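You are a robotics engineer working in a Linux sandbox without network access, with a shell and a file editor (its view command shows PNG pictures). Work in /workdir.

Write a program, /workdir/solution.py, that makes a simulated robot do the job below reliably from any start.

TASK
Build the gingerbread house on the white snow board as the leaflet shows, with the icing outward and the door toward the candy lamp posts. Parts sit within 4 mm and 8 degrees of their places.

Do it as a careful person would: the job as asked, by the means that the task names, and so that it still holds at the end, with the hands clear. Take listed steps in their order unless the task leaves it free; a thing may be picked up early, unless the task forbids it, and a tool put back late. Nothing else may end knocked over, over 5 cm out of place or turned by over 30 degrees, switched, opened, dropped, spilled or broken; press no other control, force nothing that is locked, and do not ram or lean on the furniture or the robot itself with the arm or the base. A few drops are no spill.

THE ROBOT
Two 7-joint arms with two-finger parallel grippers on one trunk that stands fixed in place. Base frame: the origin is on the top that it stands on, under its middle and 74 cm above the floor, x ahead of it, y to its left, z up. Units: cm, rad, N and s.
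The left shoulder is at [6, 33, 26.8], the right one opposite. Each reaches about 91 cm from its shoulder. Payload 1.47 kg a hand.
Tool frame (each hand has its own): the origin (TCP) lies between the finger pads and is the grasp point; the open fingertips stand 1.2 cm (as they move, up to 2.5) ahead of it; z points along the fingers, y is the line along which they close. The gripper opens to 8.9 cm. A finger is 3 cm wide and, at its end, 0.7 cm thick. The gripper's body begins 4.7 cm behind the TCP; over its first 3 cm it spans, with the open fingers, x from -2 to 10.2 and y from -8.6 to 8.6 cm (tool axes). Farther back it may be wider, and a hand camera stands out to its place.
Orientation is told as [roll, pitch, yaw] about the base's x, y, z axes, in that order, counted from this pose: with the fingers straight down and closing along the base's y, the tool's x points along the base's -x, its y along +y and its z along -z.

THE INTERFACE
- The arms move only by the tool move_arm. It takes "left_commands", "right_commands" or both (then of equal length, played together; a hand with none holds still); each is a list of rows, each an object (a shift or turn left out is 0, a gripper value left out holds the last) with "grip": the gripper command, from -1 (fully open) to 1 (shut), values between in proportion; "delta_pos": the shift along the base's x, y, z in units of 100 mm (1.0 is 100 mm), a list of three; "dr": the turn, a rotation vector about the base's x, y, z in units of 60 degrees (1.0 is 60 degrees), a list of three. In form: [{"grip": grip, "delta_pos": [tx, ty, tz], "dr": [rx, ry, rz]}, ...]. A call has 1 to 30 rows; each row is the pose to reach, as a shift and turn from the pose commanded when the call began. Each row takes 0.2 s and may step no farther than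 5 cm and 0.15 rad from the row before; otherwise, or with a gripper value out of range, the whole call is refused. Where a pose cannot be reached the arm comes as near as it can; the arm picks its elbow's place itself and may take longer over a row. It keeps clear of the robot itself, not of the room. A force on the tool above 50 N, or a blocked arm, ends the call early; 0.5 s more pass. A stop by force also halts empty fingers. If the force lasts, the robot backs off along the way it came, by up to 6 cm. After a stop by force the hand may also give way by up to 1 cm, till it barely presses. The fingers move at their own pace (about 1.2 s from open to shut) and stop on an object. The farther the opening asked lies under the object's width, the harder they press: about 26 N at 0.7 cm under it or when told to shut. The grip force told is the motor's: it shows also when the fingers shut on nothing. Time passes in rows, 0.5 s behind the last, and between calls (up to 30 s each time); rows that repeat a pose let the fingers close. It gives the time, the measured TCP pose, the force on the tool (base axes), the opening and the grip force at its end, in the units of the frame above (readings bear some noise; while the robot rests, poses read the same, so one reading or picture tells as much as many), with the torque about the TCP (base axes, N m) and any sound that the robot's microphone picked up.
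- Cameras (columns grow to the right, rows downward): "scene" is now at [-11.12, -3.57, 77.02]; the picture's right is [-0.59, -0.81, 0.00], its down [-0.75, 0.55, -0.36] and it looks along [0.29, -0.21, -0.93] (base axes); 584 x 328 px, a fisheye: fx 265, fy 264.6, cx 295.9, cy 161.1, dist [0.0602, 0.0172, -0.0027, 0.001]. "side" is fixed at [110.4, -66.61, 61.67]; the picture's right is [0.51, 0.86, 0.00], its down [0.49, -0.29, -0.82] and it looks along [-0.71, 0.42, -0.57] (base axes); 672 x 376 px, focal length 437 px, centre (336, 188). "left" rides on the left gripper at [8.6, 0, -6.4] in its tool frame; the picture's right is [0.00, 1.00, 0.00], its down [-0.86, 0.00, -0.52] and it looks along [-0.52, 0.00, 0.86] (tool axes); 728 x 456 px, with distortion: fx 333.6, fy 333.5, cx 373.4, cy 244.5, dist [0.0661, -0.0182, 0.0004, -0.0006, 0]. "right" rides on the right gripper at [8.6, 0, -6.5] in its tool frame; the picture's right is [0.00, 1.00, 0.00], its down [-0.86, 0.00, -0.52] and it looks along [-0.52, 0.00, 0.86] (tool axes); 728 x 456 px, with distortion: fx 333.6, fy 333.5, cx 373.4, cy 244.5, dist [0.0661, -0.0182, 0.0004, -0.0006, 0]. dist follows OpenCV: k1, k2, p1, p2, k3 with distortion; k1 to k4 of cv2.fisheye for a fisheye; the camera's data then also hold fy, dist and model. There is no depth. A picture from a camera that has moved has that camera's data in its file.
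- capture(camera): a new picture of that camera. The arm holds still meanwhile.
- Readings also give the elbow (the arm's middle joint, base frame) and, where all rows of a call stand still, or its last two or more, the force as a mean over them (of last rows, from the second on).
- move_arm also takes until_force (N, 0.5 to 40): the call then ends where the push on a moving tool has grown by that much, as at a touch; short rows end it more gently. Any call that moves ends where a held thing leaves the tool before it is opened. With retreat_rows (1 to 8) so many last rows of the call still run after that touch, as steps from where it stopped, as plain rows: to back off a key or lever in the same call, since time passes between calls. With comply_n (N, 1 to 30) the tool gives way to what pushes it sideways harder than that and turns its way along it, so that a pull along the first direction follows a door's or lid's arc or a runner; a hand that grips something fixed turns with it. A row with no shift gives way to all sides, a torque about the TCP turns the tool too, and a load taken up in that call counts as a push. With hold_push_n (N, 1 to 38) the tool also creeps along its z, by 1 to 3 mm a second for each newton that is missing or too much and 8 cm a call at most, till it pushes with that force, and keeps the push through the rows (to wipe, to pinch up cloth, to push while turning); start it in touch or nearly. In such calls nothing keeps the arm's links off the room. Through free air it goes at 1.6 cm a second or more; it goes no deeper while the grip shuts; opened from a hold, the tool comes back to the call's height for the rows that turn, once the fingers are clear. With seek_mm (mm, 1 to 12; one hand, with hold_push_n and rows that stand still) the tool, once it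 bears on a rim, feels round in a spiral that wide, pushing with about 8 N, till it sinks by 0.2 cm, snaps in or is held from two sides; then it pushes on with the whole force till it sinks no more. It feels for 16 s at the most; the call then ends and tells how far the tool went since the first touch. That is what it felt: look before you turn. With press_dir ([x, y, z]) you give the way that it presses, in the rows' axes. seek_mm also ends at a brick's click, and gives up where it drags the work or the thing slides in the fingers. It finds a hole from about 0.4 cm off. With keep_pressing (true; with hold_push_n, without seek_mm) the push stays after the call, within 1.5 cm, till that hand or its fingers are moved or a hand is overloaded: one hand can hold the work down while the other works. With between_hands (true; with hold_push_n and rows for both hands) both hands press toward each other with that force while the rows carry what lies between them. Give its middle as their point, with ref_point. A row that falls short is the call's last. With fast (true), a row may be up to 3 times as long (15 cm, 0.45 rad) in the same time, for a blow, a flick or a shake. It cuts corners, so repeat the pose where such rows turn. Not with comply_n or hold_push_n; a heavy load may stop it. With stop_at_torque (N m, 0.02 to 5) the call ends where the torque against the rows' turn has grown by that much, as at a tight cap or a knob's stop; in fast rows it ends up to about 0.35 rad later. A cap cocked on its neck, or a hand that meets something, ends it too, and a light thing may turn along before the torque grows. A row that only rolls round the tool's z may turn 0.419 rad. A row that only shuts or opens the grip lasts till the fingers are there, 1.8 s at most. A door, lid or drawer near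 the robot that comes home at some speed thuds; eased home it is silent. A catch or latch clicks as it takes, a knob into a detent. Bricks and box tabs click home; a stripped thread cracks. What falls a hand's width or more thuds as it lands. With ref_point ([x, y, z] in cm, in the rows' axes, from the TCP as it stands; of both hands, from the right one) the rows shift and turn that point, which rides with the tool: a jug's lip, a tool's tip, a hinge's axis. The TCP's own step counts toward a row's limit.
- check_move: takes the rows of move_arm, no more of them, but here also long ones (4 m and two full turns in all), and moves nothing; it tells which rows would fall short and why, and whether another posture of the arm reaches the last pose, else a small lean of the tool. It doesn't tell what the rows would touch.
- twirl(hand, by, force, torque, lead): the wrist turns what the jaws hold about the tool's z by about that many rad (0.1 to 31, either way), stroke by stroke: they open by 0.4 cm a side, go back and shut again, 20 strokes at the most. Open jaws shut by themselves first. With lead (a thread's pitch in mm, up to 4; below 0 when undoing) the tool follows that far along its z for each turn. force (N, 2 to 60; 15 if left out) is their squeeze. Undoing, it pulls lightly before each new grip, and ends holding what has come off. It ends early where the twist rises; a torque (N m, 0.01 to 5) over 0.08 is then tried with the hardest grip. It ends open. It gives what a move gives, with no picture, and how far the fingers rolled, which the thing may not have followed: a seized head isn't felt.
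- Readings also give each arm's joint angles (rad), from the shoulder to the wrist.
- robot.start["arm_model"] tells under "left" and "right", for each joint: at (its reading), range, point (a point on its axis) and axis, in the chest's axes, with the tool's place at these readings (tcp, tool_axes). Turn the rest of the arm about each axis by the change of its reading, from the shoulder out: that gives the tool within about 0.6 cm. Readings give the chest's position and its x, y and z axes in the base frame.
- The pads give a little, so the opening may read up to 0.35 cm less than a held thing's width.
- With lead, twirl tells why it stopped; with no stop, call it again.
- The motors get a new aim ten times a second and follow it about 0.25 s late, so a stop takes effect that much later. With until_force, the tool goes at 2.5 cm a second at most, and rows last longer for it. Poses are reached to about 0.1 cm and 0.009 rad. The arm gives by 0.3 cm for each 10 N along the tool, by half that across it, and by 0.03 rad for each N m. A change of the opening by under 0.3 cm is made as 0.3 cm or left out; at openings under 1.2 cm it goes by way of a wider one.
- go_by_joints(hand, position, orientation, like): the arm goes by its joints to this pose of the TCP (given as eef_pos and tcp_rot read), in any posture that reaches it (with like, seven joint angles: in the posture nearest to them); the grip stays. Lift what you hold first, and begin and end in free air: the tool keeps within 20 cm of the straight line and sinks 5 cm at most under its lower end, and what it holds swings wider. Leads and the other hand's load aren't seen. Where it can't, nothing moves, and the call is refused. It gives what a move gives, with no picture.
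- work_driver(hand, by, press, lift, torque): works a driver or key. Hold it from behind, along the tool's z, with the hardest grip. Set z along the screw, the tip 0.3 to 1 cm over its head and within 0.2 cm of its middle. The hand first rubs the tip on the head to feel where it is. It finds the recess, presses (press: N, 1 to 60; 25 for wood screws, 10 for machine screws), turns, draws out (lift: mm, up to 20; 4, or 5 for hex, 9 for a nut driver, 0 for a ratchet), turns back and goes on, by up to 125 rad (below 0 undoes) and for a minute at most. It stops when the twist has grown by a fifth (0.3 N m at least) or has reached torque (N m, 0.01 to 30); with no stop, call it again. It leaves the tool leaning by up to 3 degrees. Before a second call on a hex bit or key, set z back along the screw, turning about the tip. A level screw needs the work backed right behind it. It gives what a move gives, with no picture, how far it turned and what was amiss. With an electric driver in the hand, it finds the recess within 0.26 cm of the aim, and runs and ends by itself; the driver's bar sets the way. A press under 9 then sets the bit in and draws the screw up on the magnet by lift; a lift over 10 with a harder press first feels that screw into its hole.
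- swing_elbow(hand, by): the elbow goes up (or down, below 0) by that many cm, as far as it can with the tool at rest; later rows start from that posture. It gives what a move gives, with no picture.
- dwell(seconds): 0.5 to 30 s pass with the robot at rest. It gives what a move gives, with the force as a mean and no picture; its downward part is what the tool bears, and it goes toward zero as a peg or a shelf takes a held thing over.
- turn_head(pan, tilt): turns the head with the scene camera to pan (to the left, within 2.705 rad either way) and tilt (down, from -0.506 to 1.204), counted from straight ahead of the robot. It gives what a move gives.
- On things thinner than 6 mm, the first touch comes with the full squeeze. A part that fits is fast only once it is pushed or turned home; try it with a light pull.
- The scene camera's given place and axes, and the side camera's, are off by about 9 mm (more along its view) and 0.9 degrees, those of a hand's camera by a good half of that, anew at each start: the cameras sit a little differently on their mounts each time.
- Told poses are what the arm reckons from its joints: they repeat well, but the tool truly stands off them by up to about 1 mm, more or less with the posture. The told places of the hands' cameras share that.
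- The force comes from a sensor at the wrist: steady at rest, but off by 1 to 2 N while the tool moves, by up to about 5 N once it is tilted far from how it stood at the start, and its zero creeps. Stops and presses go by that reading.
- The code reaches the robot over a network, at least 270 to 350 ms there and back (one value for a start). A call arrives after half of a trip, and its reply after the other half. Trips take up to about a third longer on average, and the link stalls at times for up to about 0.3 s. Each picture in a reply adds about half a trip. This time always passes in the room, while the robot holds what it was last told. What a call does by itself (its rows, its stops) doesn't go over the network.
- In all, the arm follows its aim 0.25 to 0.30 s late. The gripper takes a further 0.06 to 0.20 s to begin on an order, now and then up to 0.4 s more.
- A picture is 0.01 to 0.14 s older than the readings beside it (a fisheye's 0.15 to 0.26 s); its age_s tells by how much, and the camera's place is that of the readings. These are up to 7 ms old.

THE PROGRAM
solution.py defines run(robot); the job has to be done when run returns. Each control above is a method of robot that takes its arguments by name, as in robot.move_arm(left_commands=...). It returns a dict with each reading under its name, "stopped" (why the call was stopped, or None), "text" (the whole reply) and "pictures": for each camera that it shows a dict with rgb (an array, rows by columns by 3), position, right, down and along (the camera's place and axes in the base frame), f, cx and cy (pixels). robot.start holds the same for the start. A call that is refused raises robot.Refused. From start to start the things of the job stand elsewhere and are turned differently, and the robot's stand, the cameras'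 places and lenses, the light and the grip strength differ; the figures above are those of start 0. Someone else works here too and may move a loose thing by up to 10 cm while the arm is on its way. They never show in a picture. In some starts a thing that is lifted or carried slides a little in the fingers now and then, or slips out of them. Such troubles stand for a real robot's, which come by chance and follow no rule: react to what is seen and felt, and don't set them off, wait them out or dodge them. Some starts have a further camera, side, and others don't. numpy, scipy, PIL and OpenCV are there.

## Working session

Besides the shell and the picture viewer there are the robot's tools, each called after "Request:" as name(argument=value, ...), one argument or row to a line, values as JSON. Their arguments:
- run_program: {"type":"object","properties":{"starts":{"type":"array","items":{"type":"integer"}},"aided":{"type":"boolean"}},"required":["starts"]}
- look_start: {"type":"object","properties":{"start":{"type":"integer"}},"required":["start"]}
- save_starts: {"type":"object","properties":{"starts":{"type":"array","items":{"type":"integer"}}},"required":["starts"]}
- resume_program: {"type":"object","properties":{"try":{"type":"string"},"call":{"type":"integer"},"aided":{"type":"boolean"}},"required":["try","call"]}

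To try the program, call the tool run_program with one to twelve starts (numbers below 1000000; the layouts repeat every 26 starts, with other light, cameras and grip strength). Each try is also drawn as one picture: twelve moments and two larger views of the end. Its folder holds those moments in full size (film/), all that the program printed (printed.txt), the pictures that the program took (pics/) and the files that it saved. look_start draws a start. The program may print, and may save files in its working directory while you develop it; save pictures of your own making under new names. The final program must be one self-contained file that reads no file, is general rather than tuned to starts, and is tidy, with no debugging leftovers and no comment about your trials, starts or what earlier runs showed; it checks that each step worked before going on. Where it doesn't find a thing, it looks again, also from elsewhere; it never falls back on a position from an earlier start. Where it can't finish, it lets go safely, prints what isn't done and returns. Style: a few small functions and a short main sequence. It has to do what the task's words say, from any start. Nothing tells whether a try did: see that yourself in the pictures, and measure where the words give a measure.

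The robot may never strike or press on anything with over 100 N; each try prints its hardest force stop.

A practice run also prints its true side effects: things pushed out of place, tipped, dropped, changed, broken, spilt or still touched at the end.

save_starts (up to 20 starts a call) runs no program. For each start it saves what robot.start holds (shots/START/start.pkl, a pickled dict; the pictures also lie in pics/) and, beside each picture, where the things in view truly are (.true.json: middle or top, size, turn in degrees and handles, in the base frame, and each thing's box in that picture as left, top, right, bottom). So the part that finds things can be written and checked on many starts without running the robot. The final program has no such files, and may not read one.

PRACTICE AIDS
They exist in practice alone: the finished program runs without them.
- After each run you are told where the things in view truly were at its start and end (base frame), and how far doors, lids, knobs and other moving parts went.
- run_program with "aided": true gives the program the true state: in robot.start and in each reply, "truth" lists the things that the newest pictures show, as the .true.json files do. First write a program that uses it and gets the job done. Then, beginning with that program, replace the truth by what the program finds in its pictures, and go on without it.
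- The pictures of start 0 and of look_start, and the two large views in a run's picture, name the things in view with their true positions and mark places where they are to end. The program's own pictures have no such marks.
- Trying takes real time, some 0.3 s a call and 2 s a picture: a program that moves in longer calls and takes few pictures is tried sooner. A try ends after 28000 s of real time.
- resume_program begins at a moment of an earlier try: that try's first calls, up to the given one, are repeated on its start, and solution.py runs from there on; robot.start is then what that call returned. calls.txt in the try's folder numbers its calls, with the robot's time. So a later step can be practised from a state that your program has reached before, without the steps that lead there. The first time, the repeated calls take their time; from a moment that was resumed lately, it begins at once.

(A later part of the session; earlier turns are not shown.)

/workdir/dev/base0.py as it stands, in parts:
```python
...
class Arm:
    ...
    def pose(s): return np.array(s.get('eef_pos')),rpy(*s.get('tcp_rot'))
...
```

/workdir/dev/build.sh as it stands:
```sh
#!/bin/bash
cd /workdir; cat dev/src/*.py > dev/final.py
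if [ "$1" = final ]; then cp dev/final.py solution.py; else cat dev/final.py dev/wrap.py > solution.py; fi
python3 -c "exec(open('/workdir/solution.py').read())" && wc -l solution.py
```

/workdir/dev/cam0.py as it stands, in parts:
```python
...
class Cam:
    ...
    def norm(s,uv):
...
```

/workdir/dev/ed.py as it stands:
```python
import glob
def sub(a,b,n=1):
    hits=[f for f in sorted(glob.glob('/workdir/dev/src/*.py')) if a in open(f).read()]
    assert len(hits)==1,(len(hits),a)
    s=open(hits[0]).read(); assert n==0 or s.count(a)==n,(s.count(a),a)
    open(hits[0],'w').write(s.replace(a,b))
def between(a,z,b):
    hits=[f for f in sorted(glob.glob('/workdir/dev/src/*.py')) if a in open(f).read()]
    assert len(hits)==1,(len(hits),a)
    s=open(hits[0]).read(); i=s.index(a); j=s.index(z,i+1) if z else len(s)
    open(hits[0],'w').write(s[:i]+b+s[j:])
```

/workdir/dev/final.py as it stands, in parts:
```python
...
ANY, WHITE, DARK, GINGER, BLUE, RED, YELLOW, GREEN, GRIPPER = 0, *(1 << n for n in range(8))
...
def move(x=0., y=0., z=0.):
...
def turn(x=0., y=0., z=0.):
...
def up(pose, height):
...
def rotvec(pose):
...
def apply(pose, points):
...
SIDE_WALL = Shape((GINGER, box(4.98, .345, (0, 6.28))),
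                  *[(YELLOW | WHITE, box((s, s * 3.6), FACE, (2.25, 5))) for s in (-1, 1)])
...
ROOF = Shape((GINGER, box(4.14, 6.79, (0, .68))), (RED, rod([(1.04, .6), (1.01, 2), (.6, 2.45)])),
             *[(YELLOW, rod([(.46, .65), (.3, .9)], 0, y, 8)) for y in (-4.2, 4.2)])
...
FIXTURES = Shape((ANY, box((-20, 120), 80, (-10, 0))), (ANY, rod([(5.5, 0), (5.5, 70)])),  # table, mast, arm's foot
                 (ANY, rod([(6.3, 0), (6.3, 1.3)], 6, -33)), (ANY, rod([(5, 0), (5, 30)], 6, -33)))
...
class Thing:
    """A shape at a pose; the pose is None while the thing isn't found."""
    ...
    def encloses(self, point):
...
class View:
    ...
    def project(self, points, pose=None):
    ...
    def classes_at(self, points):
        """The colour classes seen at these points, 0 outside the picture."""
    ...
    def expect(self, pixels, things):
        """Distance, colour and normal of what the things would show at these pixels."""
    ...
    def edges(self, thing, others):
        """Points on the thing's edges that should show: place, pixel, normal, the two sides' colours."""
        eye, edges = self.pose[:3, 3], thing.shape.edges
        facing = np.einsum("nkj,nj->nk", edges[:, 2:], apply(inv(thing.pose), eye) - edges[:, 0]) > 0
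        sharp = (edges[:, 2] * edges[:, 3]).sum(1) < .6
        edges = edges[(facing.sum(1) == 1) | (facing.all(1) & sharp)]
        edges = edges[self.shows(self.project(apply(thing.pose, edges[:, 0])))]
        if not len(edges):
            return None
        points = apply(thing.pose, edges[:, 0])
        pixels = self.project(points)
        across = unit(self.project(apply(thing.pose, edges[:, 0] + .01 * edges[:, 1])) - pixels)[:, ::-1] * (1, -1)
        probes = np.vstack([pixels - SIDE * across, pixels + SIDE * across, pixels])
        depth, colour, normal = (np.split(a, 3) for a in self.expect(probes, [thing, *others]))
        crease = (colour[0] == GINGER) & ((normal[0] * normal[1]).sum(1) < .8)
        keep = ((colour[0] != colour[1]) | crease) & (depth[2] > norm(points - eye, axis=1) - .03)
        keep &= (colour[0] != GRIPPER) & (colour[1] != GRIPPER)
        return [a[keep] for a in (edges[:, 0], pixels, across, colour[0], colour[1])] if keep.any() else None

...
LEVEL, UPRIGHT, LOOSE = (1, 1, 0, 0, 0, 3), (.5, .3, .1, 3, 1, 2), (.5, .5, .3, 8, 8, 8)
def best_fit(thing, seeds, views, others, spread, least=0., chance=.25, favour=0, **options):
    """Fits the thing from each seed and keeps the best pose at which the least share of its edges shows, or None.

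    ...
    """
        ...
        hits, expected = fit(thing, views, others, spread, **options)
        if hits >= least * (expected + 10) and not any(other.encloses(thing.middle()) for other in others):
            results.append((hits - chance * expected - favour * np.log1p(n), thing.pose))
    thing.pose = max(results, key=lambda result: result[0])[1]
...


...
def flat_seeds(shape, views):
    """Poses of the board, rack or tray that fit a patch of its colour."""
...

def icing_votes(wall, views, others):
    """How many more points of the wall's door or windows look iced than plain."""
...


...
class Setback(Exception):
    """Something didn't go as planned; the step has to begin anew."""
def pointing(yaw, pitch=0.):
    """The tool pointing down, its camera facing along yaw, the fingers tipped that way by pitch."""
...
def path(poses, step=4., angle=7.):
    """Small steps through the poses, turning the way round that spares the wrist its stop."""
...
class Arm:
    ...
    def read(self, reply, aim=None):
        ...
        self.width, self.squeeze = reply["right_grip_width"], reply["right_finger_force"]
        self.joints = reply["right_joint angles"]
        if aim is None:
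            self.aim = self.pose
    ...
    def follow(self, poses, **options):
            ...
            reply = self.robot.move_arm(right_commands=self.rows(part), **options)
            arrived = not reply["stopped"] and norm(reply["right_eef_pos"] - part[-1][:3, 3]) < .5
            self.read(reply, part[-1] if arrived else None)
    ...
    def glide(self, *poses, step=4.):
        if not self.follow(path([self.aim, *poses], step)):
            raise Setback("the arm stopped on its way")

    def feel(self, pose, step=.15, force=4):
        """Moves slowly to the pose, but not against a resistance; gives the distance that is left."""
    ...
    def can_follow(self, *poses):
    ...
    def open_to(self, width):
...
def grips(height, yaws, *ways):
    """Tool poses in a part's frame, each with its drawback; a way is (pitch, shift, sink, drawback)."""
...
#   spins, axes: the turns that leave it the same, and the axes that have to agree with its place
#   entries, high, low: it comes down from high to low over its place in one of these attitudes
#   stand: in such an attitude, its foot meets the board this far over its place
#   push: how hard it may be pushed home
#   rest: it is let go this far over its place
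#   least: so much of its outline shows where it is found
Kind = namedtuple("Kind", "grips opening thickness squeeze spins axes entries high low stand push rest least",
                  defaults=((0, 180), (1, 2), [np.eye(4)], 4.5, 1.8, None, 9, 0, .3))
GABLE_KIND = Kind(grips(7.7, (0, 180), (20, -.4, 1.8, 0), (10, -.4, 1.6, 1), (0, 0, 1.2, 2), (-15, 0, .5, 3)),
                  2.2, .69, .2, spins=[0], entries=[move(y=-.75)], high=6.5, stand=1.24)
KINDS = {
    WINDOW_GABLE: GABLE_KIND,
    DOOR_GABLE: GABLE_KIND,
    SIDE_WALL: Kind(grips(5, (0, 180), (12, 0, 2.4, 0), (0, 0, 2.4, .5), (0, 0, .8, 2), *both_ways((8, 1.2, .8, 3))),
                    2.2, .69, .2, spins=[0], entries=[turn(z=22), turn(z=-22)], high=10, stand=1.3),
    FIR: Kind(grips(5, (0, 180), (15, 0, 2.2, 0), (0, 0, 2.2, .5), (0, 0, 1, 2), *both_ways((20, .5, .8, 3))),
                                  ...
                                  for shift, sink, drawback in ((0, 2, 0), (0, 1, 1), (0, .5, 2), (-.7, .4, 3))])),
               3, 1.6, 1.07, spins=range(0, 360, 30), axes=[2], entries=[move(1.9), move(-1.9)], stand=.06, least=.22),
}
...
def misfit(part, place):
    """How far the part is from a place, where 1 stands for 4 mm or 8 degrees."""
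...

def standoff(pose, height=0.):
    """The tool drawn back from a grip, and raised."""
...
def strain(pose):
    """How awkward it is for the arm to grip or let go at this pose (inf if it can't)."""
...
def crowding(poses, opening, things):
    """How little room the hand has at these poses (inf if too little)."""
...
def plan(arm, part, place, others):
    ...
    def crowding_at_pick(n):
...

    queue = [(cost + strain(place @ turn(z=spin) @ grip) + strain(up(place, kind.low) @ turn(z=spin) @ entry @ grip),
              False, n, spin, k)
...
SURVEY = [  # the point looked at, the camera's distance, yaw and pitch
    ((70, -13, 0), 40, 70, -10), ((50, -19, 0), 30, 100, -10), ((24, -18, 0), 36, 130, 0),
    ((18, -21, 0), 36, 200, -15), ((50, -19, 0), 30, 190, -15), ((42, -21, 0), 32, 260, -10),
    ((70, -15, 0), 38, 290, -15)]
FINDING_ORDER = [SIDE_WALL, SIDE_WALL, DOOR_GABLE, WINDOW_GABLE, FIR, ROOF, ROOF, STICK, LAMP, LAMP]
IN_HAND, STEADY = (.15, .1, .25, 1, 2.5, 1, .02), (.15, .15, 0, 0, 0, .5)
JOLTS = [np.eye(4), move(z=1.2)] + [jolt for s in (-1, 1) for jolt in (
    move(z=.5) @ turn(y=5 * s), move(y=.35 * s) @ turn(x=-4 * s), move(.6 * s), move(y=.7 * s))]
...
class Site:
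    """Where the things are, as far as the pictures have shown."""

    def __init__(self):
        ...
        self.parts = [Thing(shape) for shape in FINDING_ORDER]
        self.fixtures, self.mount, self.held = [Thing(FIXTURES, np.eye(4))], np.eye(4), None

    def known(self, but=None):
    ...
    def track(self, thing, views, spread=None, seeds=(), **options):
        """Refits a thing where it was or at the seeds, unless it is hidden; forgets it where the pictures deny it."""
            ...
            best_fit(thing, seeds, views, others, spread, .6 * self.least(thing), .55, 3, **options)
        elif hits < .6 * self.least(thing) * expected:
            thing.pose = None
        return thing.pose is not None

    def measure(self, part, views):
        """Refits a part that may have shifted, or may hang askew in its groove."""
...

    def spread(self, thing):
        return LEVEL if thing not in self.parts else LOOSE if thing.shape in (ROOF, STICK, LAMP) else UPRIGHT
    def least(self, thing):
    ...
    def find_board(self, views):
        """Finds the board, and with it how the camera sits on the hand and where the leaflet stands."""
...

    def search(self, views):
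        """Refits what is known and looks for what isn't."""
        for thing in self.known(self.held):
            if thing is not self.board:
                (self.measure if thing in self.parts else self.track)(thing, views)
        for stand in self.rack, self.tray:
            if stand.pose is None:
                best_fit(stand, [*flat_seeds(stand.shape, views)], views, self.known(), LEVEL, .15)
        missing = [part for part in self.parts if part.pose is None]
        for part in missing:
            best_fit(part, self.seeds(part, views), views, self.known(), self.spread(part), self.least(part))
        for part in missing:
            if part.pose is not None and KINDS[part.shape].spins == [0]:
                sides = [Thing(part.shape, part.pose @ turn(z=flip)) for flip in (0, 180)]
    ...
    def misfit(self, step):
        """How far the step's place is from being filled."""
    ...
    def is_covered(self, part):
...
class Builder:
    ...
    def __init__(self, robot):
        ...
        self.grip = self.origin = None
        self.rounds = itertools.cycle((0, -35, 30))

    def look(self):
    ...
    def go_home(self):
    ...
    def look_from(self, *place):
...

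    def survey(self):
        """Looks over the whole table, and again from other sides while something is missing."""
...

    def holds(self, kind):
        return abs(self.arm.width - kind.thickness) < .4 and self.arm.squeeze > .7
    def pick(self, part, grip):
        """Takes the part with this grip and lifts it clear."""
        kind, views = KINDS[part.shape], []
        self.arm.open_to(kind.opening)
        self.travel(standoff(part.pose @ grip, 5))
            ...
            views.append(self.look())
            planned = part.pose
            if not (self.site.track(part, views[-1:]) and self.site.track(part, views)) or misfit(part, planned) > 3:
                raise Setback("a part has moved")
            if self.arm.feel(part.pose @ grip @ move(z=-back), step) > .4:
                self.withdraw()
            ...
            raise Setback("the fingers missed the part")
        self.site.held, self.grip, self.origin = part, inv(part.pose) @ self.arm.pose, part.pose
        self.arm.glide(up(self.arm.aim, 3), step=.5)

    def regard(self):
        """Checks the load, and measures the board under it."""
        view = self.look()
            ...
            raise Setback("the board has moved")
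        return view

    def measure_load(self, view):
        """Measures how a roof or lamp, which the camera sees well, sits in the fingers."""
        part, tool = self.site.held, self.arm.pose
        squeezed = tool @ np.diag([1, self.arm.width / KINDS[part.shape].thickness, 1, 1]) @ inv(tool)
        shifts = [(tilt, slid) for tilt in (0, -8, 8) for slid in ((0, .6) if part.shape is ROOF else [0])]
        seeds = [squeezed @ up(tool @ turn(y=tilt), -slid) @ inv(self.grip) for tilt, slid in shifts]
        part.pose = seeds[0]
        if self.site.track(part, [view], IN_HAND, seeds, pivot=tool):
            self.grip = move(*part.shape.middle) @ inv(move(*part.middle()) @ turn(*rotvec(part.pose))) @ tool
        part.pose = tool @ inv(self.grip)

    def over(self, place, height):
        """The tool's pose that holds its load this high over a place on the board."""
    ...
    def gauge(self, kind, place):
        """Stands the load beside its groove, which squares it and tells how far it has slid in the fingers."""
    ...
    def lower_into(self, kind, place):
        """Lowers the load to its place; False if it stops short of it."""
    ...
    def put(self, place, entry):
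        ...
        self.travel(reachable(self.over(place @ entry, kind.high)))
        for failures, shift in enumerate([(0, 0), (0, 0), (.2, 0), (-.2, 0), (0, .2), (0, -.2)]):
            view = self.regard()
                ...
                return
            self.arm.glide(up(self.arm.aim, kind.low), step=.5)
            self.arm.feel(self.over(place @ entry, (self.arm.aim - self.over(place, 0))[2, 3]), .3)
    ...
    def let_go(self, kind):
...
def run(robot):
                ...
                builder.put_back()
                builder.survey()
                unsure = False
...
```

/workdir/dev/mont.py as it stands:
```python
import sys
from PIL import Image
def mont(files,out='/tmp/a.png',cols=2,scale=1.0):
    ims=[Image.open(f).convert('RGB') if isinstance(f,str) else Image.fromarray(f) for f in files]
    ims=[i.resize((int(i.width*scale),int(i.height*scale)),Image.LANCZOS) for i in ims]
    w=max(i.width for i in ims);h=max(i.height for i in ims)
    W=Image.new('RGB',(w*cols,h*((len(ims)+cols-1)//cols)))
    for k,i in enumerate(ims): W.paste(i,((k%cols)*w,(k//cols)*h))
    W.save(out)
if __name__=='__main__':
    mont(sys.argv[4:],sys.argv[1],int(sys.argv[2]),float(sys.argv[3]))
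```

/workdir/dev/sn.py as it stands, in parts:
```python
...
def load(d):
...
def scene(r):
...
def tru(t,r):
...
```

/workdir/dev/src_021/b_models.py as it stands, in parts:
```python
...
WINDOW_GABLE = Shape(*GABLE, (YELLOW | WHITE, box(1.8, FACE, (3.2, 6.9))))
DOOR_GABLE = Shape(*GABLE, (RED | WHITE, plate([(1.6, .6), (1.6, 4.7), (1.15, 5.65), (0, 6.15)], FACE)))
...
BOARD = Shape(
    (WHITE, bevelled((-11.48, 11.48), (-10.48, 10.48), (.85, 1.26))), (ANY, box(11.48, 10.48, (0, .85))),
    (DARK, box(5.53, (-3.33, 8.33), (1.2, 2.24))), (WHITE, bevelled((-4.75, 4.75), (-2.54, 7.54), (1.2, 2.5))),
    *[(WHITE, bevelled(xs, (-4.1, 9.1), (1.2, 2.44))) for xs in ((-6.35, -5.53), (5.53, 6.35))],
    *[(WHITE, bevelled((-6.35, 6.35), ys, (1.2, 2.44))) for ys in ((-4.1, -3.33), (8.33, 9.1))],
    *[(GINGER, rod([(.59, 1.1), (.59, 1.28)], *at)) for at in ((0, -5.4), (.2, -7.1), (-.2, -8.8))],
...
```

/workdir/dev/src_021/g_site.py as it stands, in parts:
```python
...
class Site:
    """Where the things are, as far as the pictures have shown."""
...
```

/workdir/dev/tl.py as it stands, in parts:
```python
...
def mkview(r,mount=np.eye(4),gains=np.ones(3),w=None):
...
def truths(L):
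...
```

View /tmp/a.png

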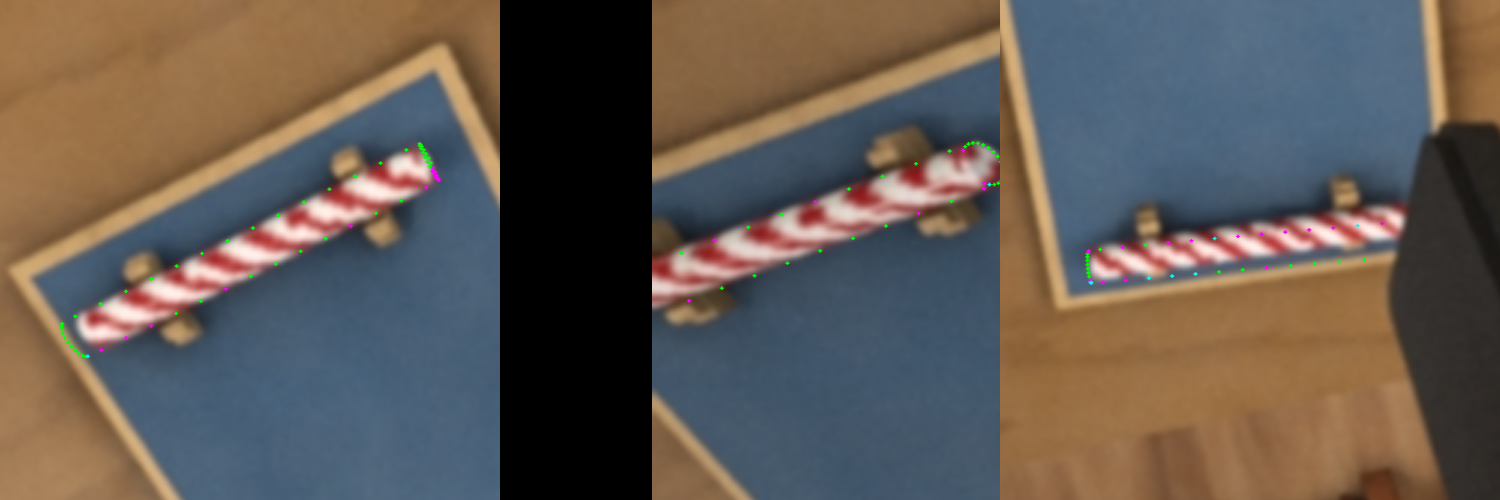

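```bash
cd /workdir/dev; cat > /tmp/ed1.py <<'E'
import sys; sys.path.insert(0,'/workdir/dev')
from ed import *
# --- colours on faces
between('def icing_votes(',None,'''def face_colours(thing, views, others):
    """The colours that points on the thing's visible faces should have, and those that they do have."""
    points, pairs = apply(thing.pose, thing.shape.marks[:, :3]), []
    for view in views:
        (seen, shown), pixels = view.classes_at(points), view.project(points)
        depth, colour, _ = view.expect(pixels, [thing])
        pairs.append(np.array([colour, seen])[:, shown & (depth < view.expect(pixels, others)[0])])
    return np.hstack(pairs)


def has_its_colours(thing, views, others):
    colour, seen = face_colours(thing, views, others)
    telling = colour & ~(WHITE | DARK)
    return np.count_nonzero(seen & telling) >= .15 * (np.count_nonzero(telling) - 6)


def icing_votes(wall, views, others):
    """How many more points of the wall's door or windows look iced than plain."""
    colour, seen = face_colours(wall, views, others)
    return np.where(seen & GINGER, -1, 1)[colour & WHITE > 0].sum()


''')
sub('''        if hits >= least * (expected + 10) and not any(other.encloses(thing.middle()) for other in others):
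''','''        if (hits >= least * (expected + 10) and has_its_colours(thing, views, others)
                and not any(other.encloses(thing.middle()) for other in others)):
''')
# --- arm
sub('''        self.joints = reply["right_joint angles"]
''','''        self.joints, self.stopped = reply["right_joint angles"], reply.get("stopped")
''')
sub('''raise Setback("the arm stopped on its way")''','''raise Setback(self.stopped or "the arm fell short of its aim")''')
sub('''arrived = not reply["stopped"] and''','''arrived = not reply["stopped"] and''')
# --- entries
sub('''#   entries, high, low: it comes down from high to low over its place in one of these attitudes
#   stand: in such an attitude, its foot meets the board this far over its place
''','''#   entry, high, low: it comes down from high to low over its place, shifted and turned by entry, either way
#   stand: in that attitude, its foot meets the board this far over its place
''')
sub('spins axes entries high','spins axes entry high')
sub('(1, 2), [np.eye(4)], 4.5','(1, 2), (0, 0), 4.5')
sub('entries=[move(y=-.75)], high=6.5, stand=1.24','entry=(.75, 0), high=6.5, stand=1.27')
sub('entries=[turn(z=22), turn(z=-22)]','entry=(0, 22)')
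sub('entries=[move(1.9), move(-1.9)]','entry=(1.9, 0)')
sub('''def standoff(pose''','''def aside(grip, along, across):
    """A shift of a held part along the fingers' pads and across them."""
    x, y = grip[:2, 1]
    return move(across * x + along * y, across * y - along * x)


def standoff(pose''')
between('    queue = [(cost + strain','    return None\n','''    def entries(grip):
        return [aside(grip, 0, s * kind.entry[0]) @ turn(z=s * kind.entry[1]) for s in (1, -1)]

    queue = [(cost + strain(place @ turn(z=spin) @ grip) + strain(up(place, kind.low) @ turn(z=spin) @ entry @ grip),
              False, n, spin, k)
             for n, (grip, drawback) in enumerate(kind.grips) if (cost := drawback + 2 * strain(part.pose @ grip)) < np.inf
             for k, entry in enumerate(entries(grip)) for spin in kind.spins]
    heapq.heapify(queue)
    while queue and queue[0][0] < np.inf:
        cost, judged, n, spin, k = heapq.heappop(queue)
        grip, target = kind.grips[n][0], place @ turn(z=spin)
        pick, put = part.pose @ grip, up(target, kind.rest) @ grip
        entry = up(target, kind.stand or kind.low) @ entries(grip)[k] @ grip
        if judged:
            if arm.can_follow(standoff(pick, 5), pick, up(pick, 4), up(entry, 3), put):
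                return grip, turn(z=spin), entries(grip)[k]
        elif crowding_at_pick(n) < np.inf:
            cost += crowding([put @ move(z=-.4), entry, standoff(put, 3)], kind.opening, others)
            heapq.heappush(queue, (cost + crowding_at_pick(n), True, n, spin, k))
''')
# --- site
sub('IN_HAND, STEADY = (.15, .1, .25, 1, 2.5, 1, .02), (.15, .15, 0, 0, 0, .5)','IN_HAND, AT_REST, STEADY = (.15, .1, .25, 1, 2.5, 1, .02), (.3, .3, .03, 1.5, 1.5, 3), (.15, .15, 0, 0, 0, .5)')
sub('''    """Where the things are, as far as the pictures have shown."""''','''    """Where the things are, as far as the pictures have shown; built tells which part was put at which place."""''')
sub('''        self.fixtures, self.mount, self.held = [Thing(FIXTURES, np.eye(4))], np.eye(4), None
''','''        self.fixtures, self.mount = [Thing(FIXTURES, np.eye(4))], np.eye(4)
        self.built, self.held = {}, None
''')
sub('''        elif hits < .6 * self.least(thing) * expected:
''','''        elif hits < .6 * self.least(thing) * expected or not has_its_colours(thing, views, others):
''')
between('    def measure(self, part, views):','    def spread(','''    def measure_house(self, views):
        """Refits the built parts, which may have shifted or may hang askew; False if one of them is gone."""
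        for part, place in self.built.items():
            part.pose = self.board.pose @ place
        shown = [part for part in self.built if not (part.shape is SIDE_WALL and self.is_covered(part))]
        for part in shown:
            middle = move(*part.shape.middle)
            if not self.track(part, views, seeds=[part.pose @ middle @ jolt @ inv(middle) for jolt in JOLTS]):
                del self.built[part]
        return all(part in self.built for part in shown)

''')
between('    def search(self, views):','        for part in missing:\n            if part.pose is not None and','''    def search(self, views):
        """Measures the house, and looks for everything else anew."""
        loose = [part for part in self.parts if part not in self.built]
        for part in loose:
            part.pose = None
        self.measure_house(views)
        for stand in self.rack, self.tray:
            if stand.pose is None or not self.track(stand, views):
                best_fit(stand, [*flat_seeds(stand.shape, views)], views, self.known(), LEVEL, .15)
        missing = [part for part in self.parts if part.pose is None]
        for part in missing:
            best_fit(part, self.seeds(part, views), views, self.known(), self.spread(part), self.least(part))
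''')
sub('''        loose = [part for part in self.parts if part not in self.built]
        for part in loose:
            part.pose = None
''','''        for part in set(self.parts) - set(self.built):
            part.pose = None
''')
# --- builder
sub('''        self.rounds = itertools.cycle((0, -35, 30))
''','')
between('    def survey(self):','    def holds(','''    def survey(self, rounds):
        """Looks over the whole table so many times, from other sides, and more often while something is missing."""
        views = []
        self.arm.open_to(8.9)
        for done, shift in enumerate((0, 30, -35), 1):
            views += [self.look_from(point, distance, np.clip(yaw + shift, 60, 300), pitch)
                      for point, distance, yaw, pitch in SURVEY]
            if done >= min(rounds, 3) and self.site.find_board(views):
                self.site.search(views)
                if all(part.pose is not None for part in self.site.parts):
                    break
        self.go_home()

    def inspect(self):
        """Measures the board and the house from three sides."""
        self.arm.open_to(8.9)
        views = [self.look_from(apply(self.site.board.pose, (0, 0, 5)), 26, yaw, 0) for yaw in (240, 150, 65)]
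        if not (self.site.track(self.site.board, views) and self.site.measure_house(views)):
            raise Setback("a part isn't where it was put")
        self.go_home()

''')
sub('''        kind, views = KINDS[part.shape], []
''','''        kind, planned, views = KINDS[part.shape], part.pose, []
''')
sub('''            planned = part.pose
            if not (self.site.track(part, views[-1:]) and self.site.track(part, views)) or misfit(part, planned) > 3:
                raise Setback("a part has moved")
''','''            for seen in views[-1:], views:
                part.pose = planned
                if not self.site.track(part, seen, AT_REST, pivot=move(*part.middle())) or misfit(part, planned) > 3:
                    raise Setback("a part has moved")
''')
sub('''        self.site.held, self.grip, self.origin = part, inv(part.pose) @ self.arm.pose, part.pose
''','''        self.site.built.pop(part, None)
        self.site.held, self.grip, self.origin = part, inv(part.pose) @ self.arm.pose, part.pose
''')
between('    def measure_load(self, view):','    def over(','''    def measure_load(self, view):
        """Measures how a roof, which the camera sees well, sits in the fingers."""
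        roof, tool = self.site.held, self.arm.pose
        squeezed = tool @ np.diag([1, self.arm.width / KINDS[ROOF].thickness, 1, 1]) @ inv(tool)
        seeds = [squeezed @ up(tool @ turn(y=tilt), -slid) @ inv(self.grip) for tilt in (0, -8, 8) for slid in (0, .6)]
        roof.pose = seeds[0]
        if self.site.track(roof, [view], IN_HAND, seeds, pivot=tool):
            self.grip = move(*ROOF.middle) @ inv(move(*roof.middle()) @ turn(*rotvec(roof.pose))) @ tool
        roof.pose = tool @ inv(self.grip)

''')
sub('''        return view

''','''        if self.site.held.shape is ROOF:
            self.measure_load(view)

''')
sub('''        """Checks the load, and measures the board under it."""''','''        """Checks the load, and measures it and the board under it."""''')
between('        for failures, shift in enumerate(','            self.arm.glide(up(self.arm.aim, kind.low), step=.5)','''        for shift in (0, 0), (0, 0), (.28, 0), (-.28, 0), (0, .2), (0, -.2), (.55, 0), (-.55, 0):
            self.regard()
            self.arm.feel(self.over(place @ entry, kind.low), .4)
            if kind.stand:
                self.gauge(kind, place @ entry)
            self.arm.feel(self.over(place, kind.low), .3)
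            self.regard()
            if self.lower_into(kind, place @ aside(self.grip, *shift)):
                self.site.built[part], part.pose = place, self.site.board.pose @ place
                self.let_go(kind)
                return
''')
sub('builder.survey()','builder.survey(tries[step.name])')
E
python3 /tmp/ed1.py && ./build.sh && python3 - <<'E'
import sys; sys.path.insert(0,'/workdir/dev')
exec(open('/workdir/dev/final.py').read())
g=pointing(0); print(g[:3,0],g[:3,1],aside(g,1,0)[:3,3],aside(g,0,1)[:3,3])
E
cat t5.py | head -50
```

```text
1124 solution.py
[-1.0000000e+00  0.0000000e+00 -1.2246468e-16] [0. 1. 0.] [1. 0. 0.] [0. 1. 0.]
from tl import *
import sys
for f in sorted(glob.glob('../runs/009*/log.pkl'))[int(sys.argv[1]):int(sys.argv[2])]:
    L=load(f); TT=truths(L); V=[mkview(r) for r in L[:7]]; t0=time.time(); print(f)
    b=Thing('board',BOARD); q=best_fit(b,list(flat_seeds(BOARD,V)),V,[],LEVEL,reaches=(20,12))
    q=fit(b,V,[],LEVEL,(16,10,6,3,3),None,(1,)*6); K=[b]
    for n,s in (('rack',RACK),('tray',TRAY)):
        t=Thing(n,s); q=best_fit(t,list(flat_seeds(s,V)),V,K,LEVEL); K.append(t)
    out=[]
    for n,s in (('side',SIDE_WALL),('side',SIDE_WALL),('door',DOOR_GABLE),('window',WINDOW_GABLE),('fir',FIR),('roof',ROOF),('roof',ROOF),('stick',STICK),('lamp',LAMP),('lamp',LAMP)):
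        loose=s in (ROOF,STICK,LAMP)
        S=list(loose_seeds(s,V,K)) if loose else [K[1].pose@move(0,y,1)@turn(z=a) for y in RACK_SLOTS for a in (0,180)]
        R=[]
        for sd in S:
            t=Thing(n,s,sd); h,e=fit(t,V,K,LOOSE if loose else UPRIGHT)
            if all(norm(t.middle()-o.middle())>1 for o in K): R.append((h-e/4,h/(e+10),t))
        R.sort(key=lambda r:-r[0])
        if not R: out.append(n+' NOSEED'); continue
        t=R[0][2]; K.append(t); c=min([x for x in TT if x.shape is t.shape],key=lambda x:norm(x.middle()-t.middle()))
        d=norm(t.middle()-c.middle()); fl=abs(rotvec(inv(c.pose)@t.pose)[2])>90 and s in (SIDE_WALL,DOOR_GABLE,WINDOW_GABLE)
        out.append(f"{n} {R[0][1]:.2f} {R[0][0]:.0f}/{R[1][0] if len(R)>1 else 0:.0f}"+(f" BAD{d:.1f}" if d>.3 else '')+(' FLIP' if fl else ''))
    print('  ',', '.join(out),round(time.time()-t0,1))
    o=[]
    for t in K[3:7]:
        c=min([x for x in TT if x.shape is t.shape],key=lambda x:norm(x.middle()-t.middle())); O=[x for x in K if x is not t]
        if abs(rotvec(inv(c.pose)@t.pose)[2])>90: t.pose=t.pose@turn(z=180)
        o.append((int(icing_votes(t,V,O)),int(icing_votes(Thing('',t.shape,t.pose@turn(z=180)),V,O))))
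    print('    ',o)
```

```bash
cd /workdir/dev; cat tl.py | head -40; cat > /tmp/q2.py <<'E'
import sys; sys.path.insert(0,'/workdir/dev')
from sn import *
import collections
E=collections.defaultdict(list)
for d in '021_start0 021_start1 021_start4 021_start101 019_start7 011_start0'.split():
    R=load(d)
    for i,r in enumerate(R):
        if i<8: continue
        v,T,held=scene(r)
        if r['caller'].startswith('pick'):
            tip=apply(r['arm'],(0,0,4)); L=[min(T[3:],key=lambda t:norm(t.middle()-tip))]
        elif r['caller'].startswith('regard'): L=[T[0]]+([held] if held.shape is ROOF else [])
        elif 'listcomp' in r['caller'] or 'inspect' in r['caller']: L=[t for t in T if norm(t.middle()[:2]-T[0].middle()[:2])<13]
        else: continue
        for P in L:
            x=tru(P,r)
            if x is None or norm(x['centre']-P.middle())>.6: continue
            c,s=face_colours(P,[v],[t for t in T if t is not P]); t=c&~(WHITE|DARK); n=np.count_nonzero(t)
            if n>6: E[NAMES[P.shape],r['caller'][:4]].append((np.count_nonzero(s&t)/n,n,d,r['n']))
for k,v in sorted(E.items()):
    v.sort(); sys.stdout.write(f"{k} {len(v)} median {v[len(v)//2][0]:.2f} n {np.median([x[1] for x in v])} lowest {[(round(a,2),*b) for a,*b in v[:2]]}\n")
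E
python3 /tmp/q2.py
```

```text
from scipy.spatial.transform import Rotation
import glob,pickle,time,os
exec(''.join(open(f).read() for f in sorted(glob.glob('/workdir/dev/src/*.py'))))
np.set_printoptions(precision=2,suppress=True,linewidth=170)
from mont import mont
def truthpose(t):
    n=t['name']; c=np.array(t['centre']); T=move(*c)@turn(z=t['yaw'])
    for k,s in (('snow',BOARD),('window',WINDOW_GABLE),('door',DOOR_GABLE),('side',SIDE_WALL),('roof board',TRAY),('roof',ROOF),('stick',STICK),('lamp',LAMP),('fir',FIR),('rack',RACK)):
        if k in n and abs(c[2]-t['size'][2]/2-1.05)<.02: T[2,3]-=.05
        if k in n: return Thing(s,T@move(0,0,-(0 if s is STICK else t["size"][2]/2))) if s not in (BOARD,RACK,TRAY) else Thing(s,move(*c[:2])@turn(z=t["yaw"]))
CAM=np.eye(4); CAM[:3,:3]=Rotation.from_matrix(np.transpose([[0,1,0],[-.856,0,-.517],[-.517,0,.856]])).as_matrix(); CAM[:3,3]=8.6,0,-6.5
def mkview(r,mount=np.eye(4),gains=np.ones(3),w=None):
    v=View(r['pictures']['right'],None,mount)
    v.hand=Thing(gripper(round(w or r.get('w',8.9),1),False),v.told@inv(CAM)); return v
def overlay(v,things,only=None,scale=2,reach=3):
    im=cv2.resize((np.clip(v.rgb,0,1)*255).astype(np.uint8),None,fx=scale,fy=scale,interpolation=cv2.INTER_CUBIC)
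    for t in only or things:
        e=v.edges(t,[o for o in things if o is not t])
        if not e: continue
        m=v.match(*e[1:],reach)
        for p,a,d in zip(e[1],e[2],m):
            q=(p+.5)*scale-.5; col=(255,0,255) if np.isnan(d) else (0,255,0) if abs(d)<1.5 else (0,255,255)
            cv2.circle(im,tuple(np.int32(q*16)),20,col,-1,cv2.LINE_AA,4)
    return im
def load(f): return [r for r in pickle.load(open(f,'rb')) if 'right' in r['pictures']]
def truths(L):
    d={}
    for r in L:
        for t in r['truth']: d[t['name'],tuple(np.round(t['centre']))]=t
    return [x for x in map(truthpose,d.values()) if x]
def calibrated(f,n=7,a=0):
    L=load(f); T=truths(L[:max(n,4)] if '007' in f else L); V=[mkview(r) for r in L[a:n]]; b=[t for t in T if t.shape is BOARD][0]
    fit(b,V,[],(1,1,0,0,0,3),(16,10,6,3,3),None,(1,)*6); m=inv(V[0].told)@V[0].pose
    return L,T,m
('board', 'look') 104 median 0.58 n 54.0 lowest [(np.float64(0.0), np.int64(36), '011_start0', 794), (np.float64(0.0), np.int64(54), '011_start0', 327)]
('board', 'rega') 129 median 0.51 n 47.0 lowest [(np.float64(0.0), np.int64(7), '011_start0', 774), (np.float64(0.0), np.int64(10), '011_start0', 729)]
('door', 'look') 117 median 0.81 n 66.0 lowest [(np.float64(0.59), np.int64(81), '021_start1', 176), (np.float64(0.6), np.int64(15), '011_start0', 554)]
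('door', 'pick') 14 median 0.89 n 95.0 lowest [(np.float64(0.64), np.int64(95), '021_start101', 64), (np.float64(0.71), np.int64(95), '021_start101', 62)]
('fir', 'look') 6 median 0.80 n 98.0 lowest [(np.float64(0.72), np.int64(99), '021_start101', 368), (np.float64(0.74), np.int64(98), '021_start101', 370)]
('fir', 'pick') 7 median 0.84 n 100.0 lowest [(np.float64(0.64), np.int64(100), '019_start7', 129), (np.float64(0.74), np.int64(98), '011_start0', 590)]
('lamp', 'look') 39 median 0.73 n 67.0 lowest [(np.float64(0.56), np.int64(68), '011_start0', 839), (np.float64(0.57), np.int64(68), '021_start4', 441)]
('lamp', 'pick') 16 median 0.61 n 72.0 lowest [(np.float64(0.28), np.int64(72), '021_start1', 274), (np.float64(0.32), np.int64(72), '021_start1', 242)]
('roof', 'look') 129 median 0.75 n 98.0 lowest [(np.float64(0.53), np.int64(98), '021_start1', 176), (np.float64(0.55), np.int64(83), '021_start4', 441)]
('roof', 'pick') 28 median 0.86 n 96.0 lowest [(np.float64(0.8), np.int64(97), '011_start0', 475), (np.float64(0.81), np.int64(98), '021_start0', 161)]
('roof', 'rega') 33 median 0.72 n 94.0 lowest [(np.float64(0.46), np.int64(81), '021_start101', 234), (np.float64(0.51), np.int64(81), '021_start101', 227)]
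('side', 'look') 80 median 1.00 n 44.0 lowest [(np.float64(0.46), np.int64(48), '021_start1', 149), (np.float64(0.46), np.int64(50), '011_start0', 327)]
('side', 'pick') 24 median 0.74 n 53.0 lowest [(np.float64(0.49), np.int64(53), '021_start101', 94), (np.float64(0.51), np.int64(53), '021_start101', 125)]
('stick', 'look') 48 median 0.44 n 54.0 lowest [(np.float64(0.33), np.int64(54), '011_start0', 612), (np.float64(0.35), np.int64(54), '021_start4', 232)]
('stick', 'pick') 9 median 0.46 n 54.0 lowest [(np.float64(0.29), np.int64(21), '011_start0', 818), (np.float64(0.35), np.int64(20), '011_start0', 716)]
('window', 'look') 144 median 0.93 n 67.5 lowest [(np.float64(0.53), np.int64(38), '011_start0', 690), (np.float64(0.55), np.int64(44), '011_start0', 741)]
('window', 'pick') 7 median 0.99 n 89.0 lowest [(np.float64(0.66), np.int64(89), '011_start0', 113), (np.float64(0.87), np.int64(89), '011_start0', 111)]
```

```bash
cd /workdir/dev; python3 - <<'E'
from ed import *
sub('''    return np.count_nonzero(seen & telling) >= .15''','''    return thing.shape is BOARD or np.count_nonzero(seen & telling) >= .15''')
E
./build.sh; cat > t6.py <<'E'
from tl import *
import sys
for f in sorted(glob.glob('../runs/009*/log.pkl'))[int(sys.argv[1]):int(sys.argv[2])]:
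    L=load(f); TT=truths(L); V=[mkview(r) for r in L[:7]]; t0=time.time(); s=Site()
    s.find_board(V); s.search(V); out=[]
    for t in s.parts:
        if t.pose is None: out.append('None'); continue
        c=min([x for x in TT if x.shape is t.shape],key=lambda x:norm(x.middle()-t.middle())); d=norm(t.middle()-c.middle())
        fl=abs(rotvec(inv(c.pose)@t.pose)[2])>90 and t.shape in (SIDE_WALL,DOOR_GABLE,WINDOW_GABLE); O=s.known(t)
        out.append(f'{d:.1f}'+(' FLIP' if fl else '')+(f'[{icing_votes(t,V,O)}/{icing_votes(Thing(t.shape,t.pose@turn(z=180)),V,O)}]' if KINDS[t.shape].spins==[0] else ''))
    print(f[8:20],' '.join(out),round(time.time()-t0,1))
E
(python3 t6.py 0 5 & python3 t6.py 5 10; wait)
```

```text
1124 solution.py
009_start0/l 0.0[34/-30] 0.0[35/-38] 0.0[32/-15] 0.2[55/0] 0.1 0.2 0.1 0.2 0.1 0.1 11.9
009_start209 0.1[34/-39] 0.1[33/-47] 0.1[22/-11] 0.2[45/0] 0.1 0.2 0.2 0.2 0.1 0.1 11.1
009_start215 0.1[32/-39] 0.1[33/-47] 0.1[26/-16] 0.1[45/0] 0.1 0.0 0.1 0.1 0.1 0.1 12.3
009_start216 0.1[31/-38] 0.1[26/-44] 0.1[18/-16] 0.1[43/0] 0.1 0.1 0.0 0.1 0.1 0.0 10.4
009_start218 0.1[32/-30] 0.1[31/-36] 0.1[22/-16] 0.0[47/0] 0.1 0.0 0.1 0.1 0.1 0.1 9.5
009_start221 0.0[30/-30] 0.0[29/-31] 0.1[14/-15] 0.0[46/0] 0.1 0.1 0.1 0.1 0.0 0.1 11.0
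009_start223 0.0[36/-40] 0.0[27/-40] 0.0[29/-15] 0.0[43/0] 0.1 0.1 0.1 0.1 0.0 0.2 12.0
009_start226 0.1[30/-38] 0.1[28/-45] 0.0[4/-16] 0.1[44/0] 0.1 0.1 0.1 0.1 0.0 0.1 12.3
009_start227 0.1[34/-41] 0.0[29/-43] 0.1[22/-19] 0.1[41/0] 0.0 0.2 0.1 0.2 0.1 0.1 10.5
009_start229 0.2[18/-41] 0.2[23/-35] 0.2[0/-18] 0.2[49/0] 0.2 0.2 0.3 0.2 0.3 0.3 11.0
```

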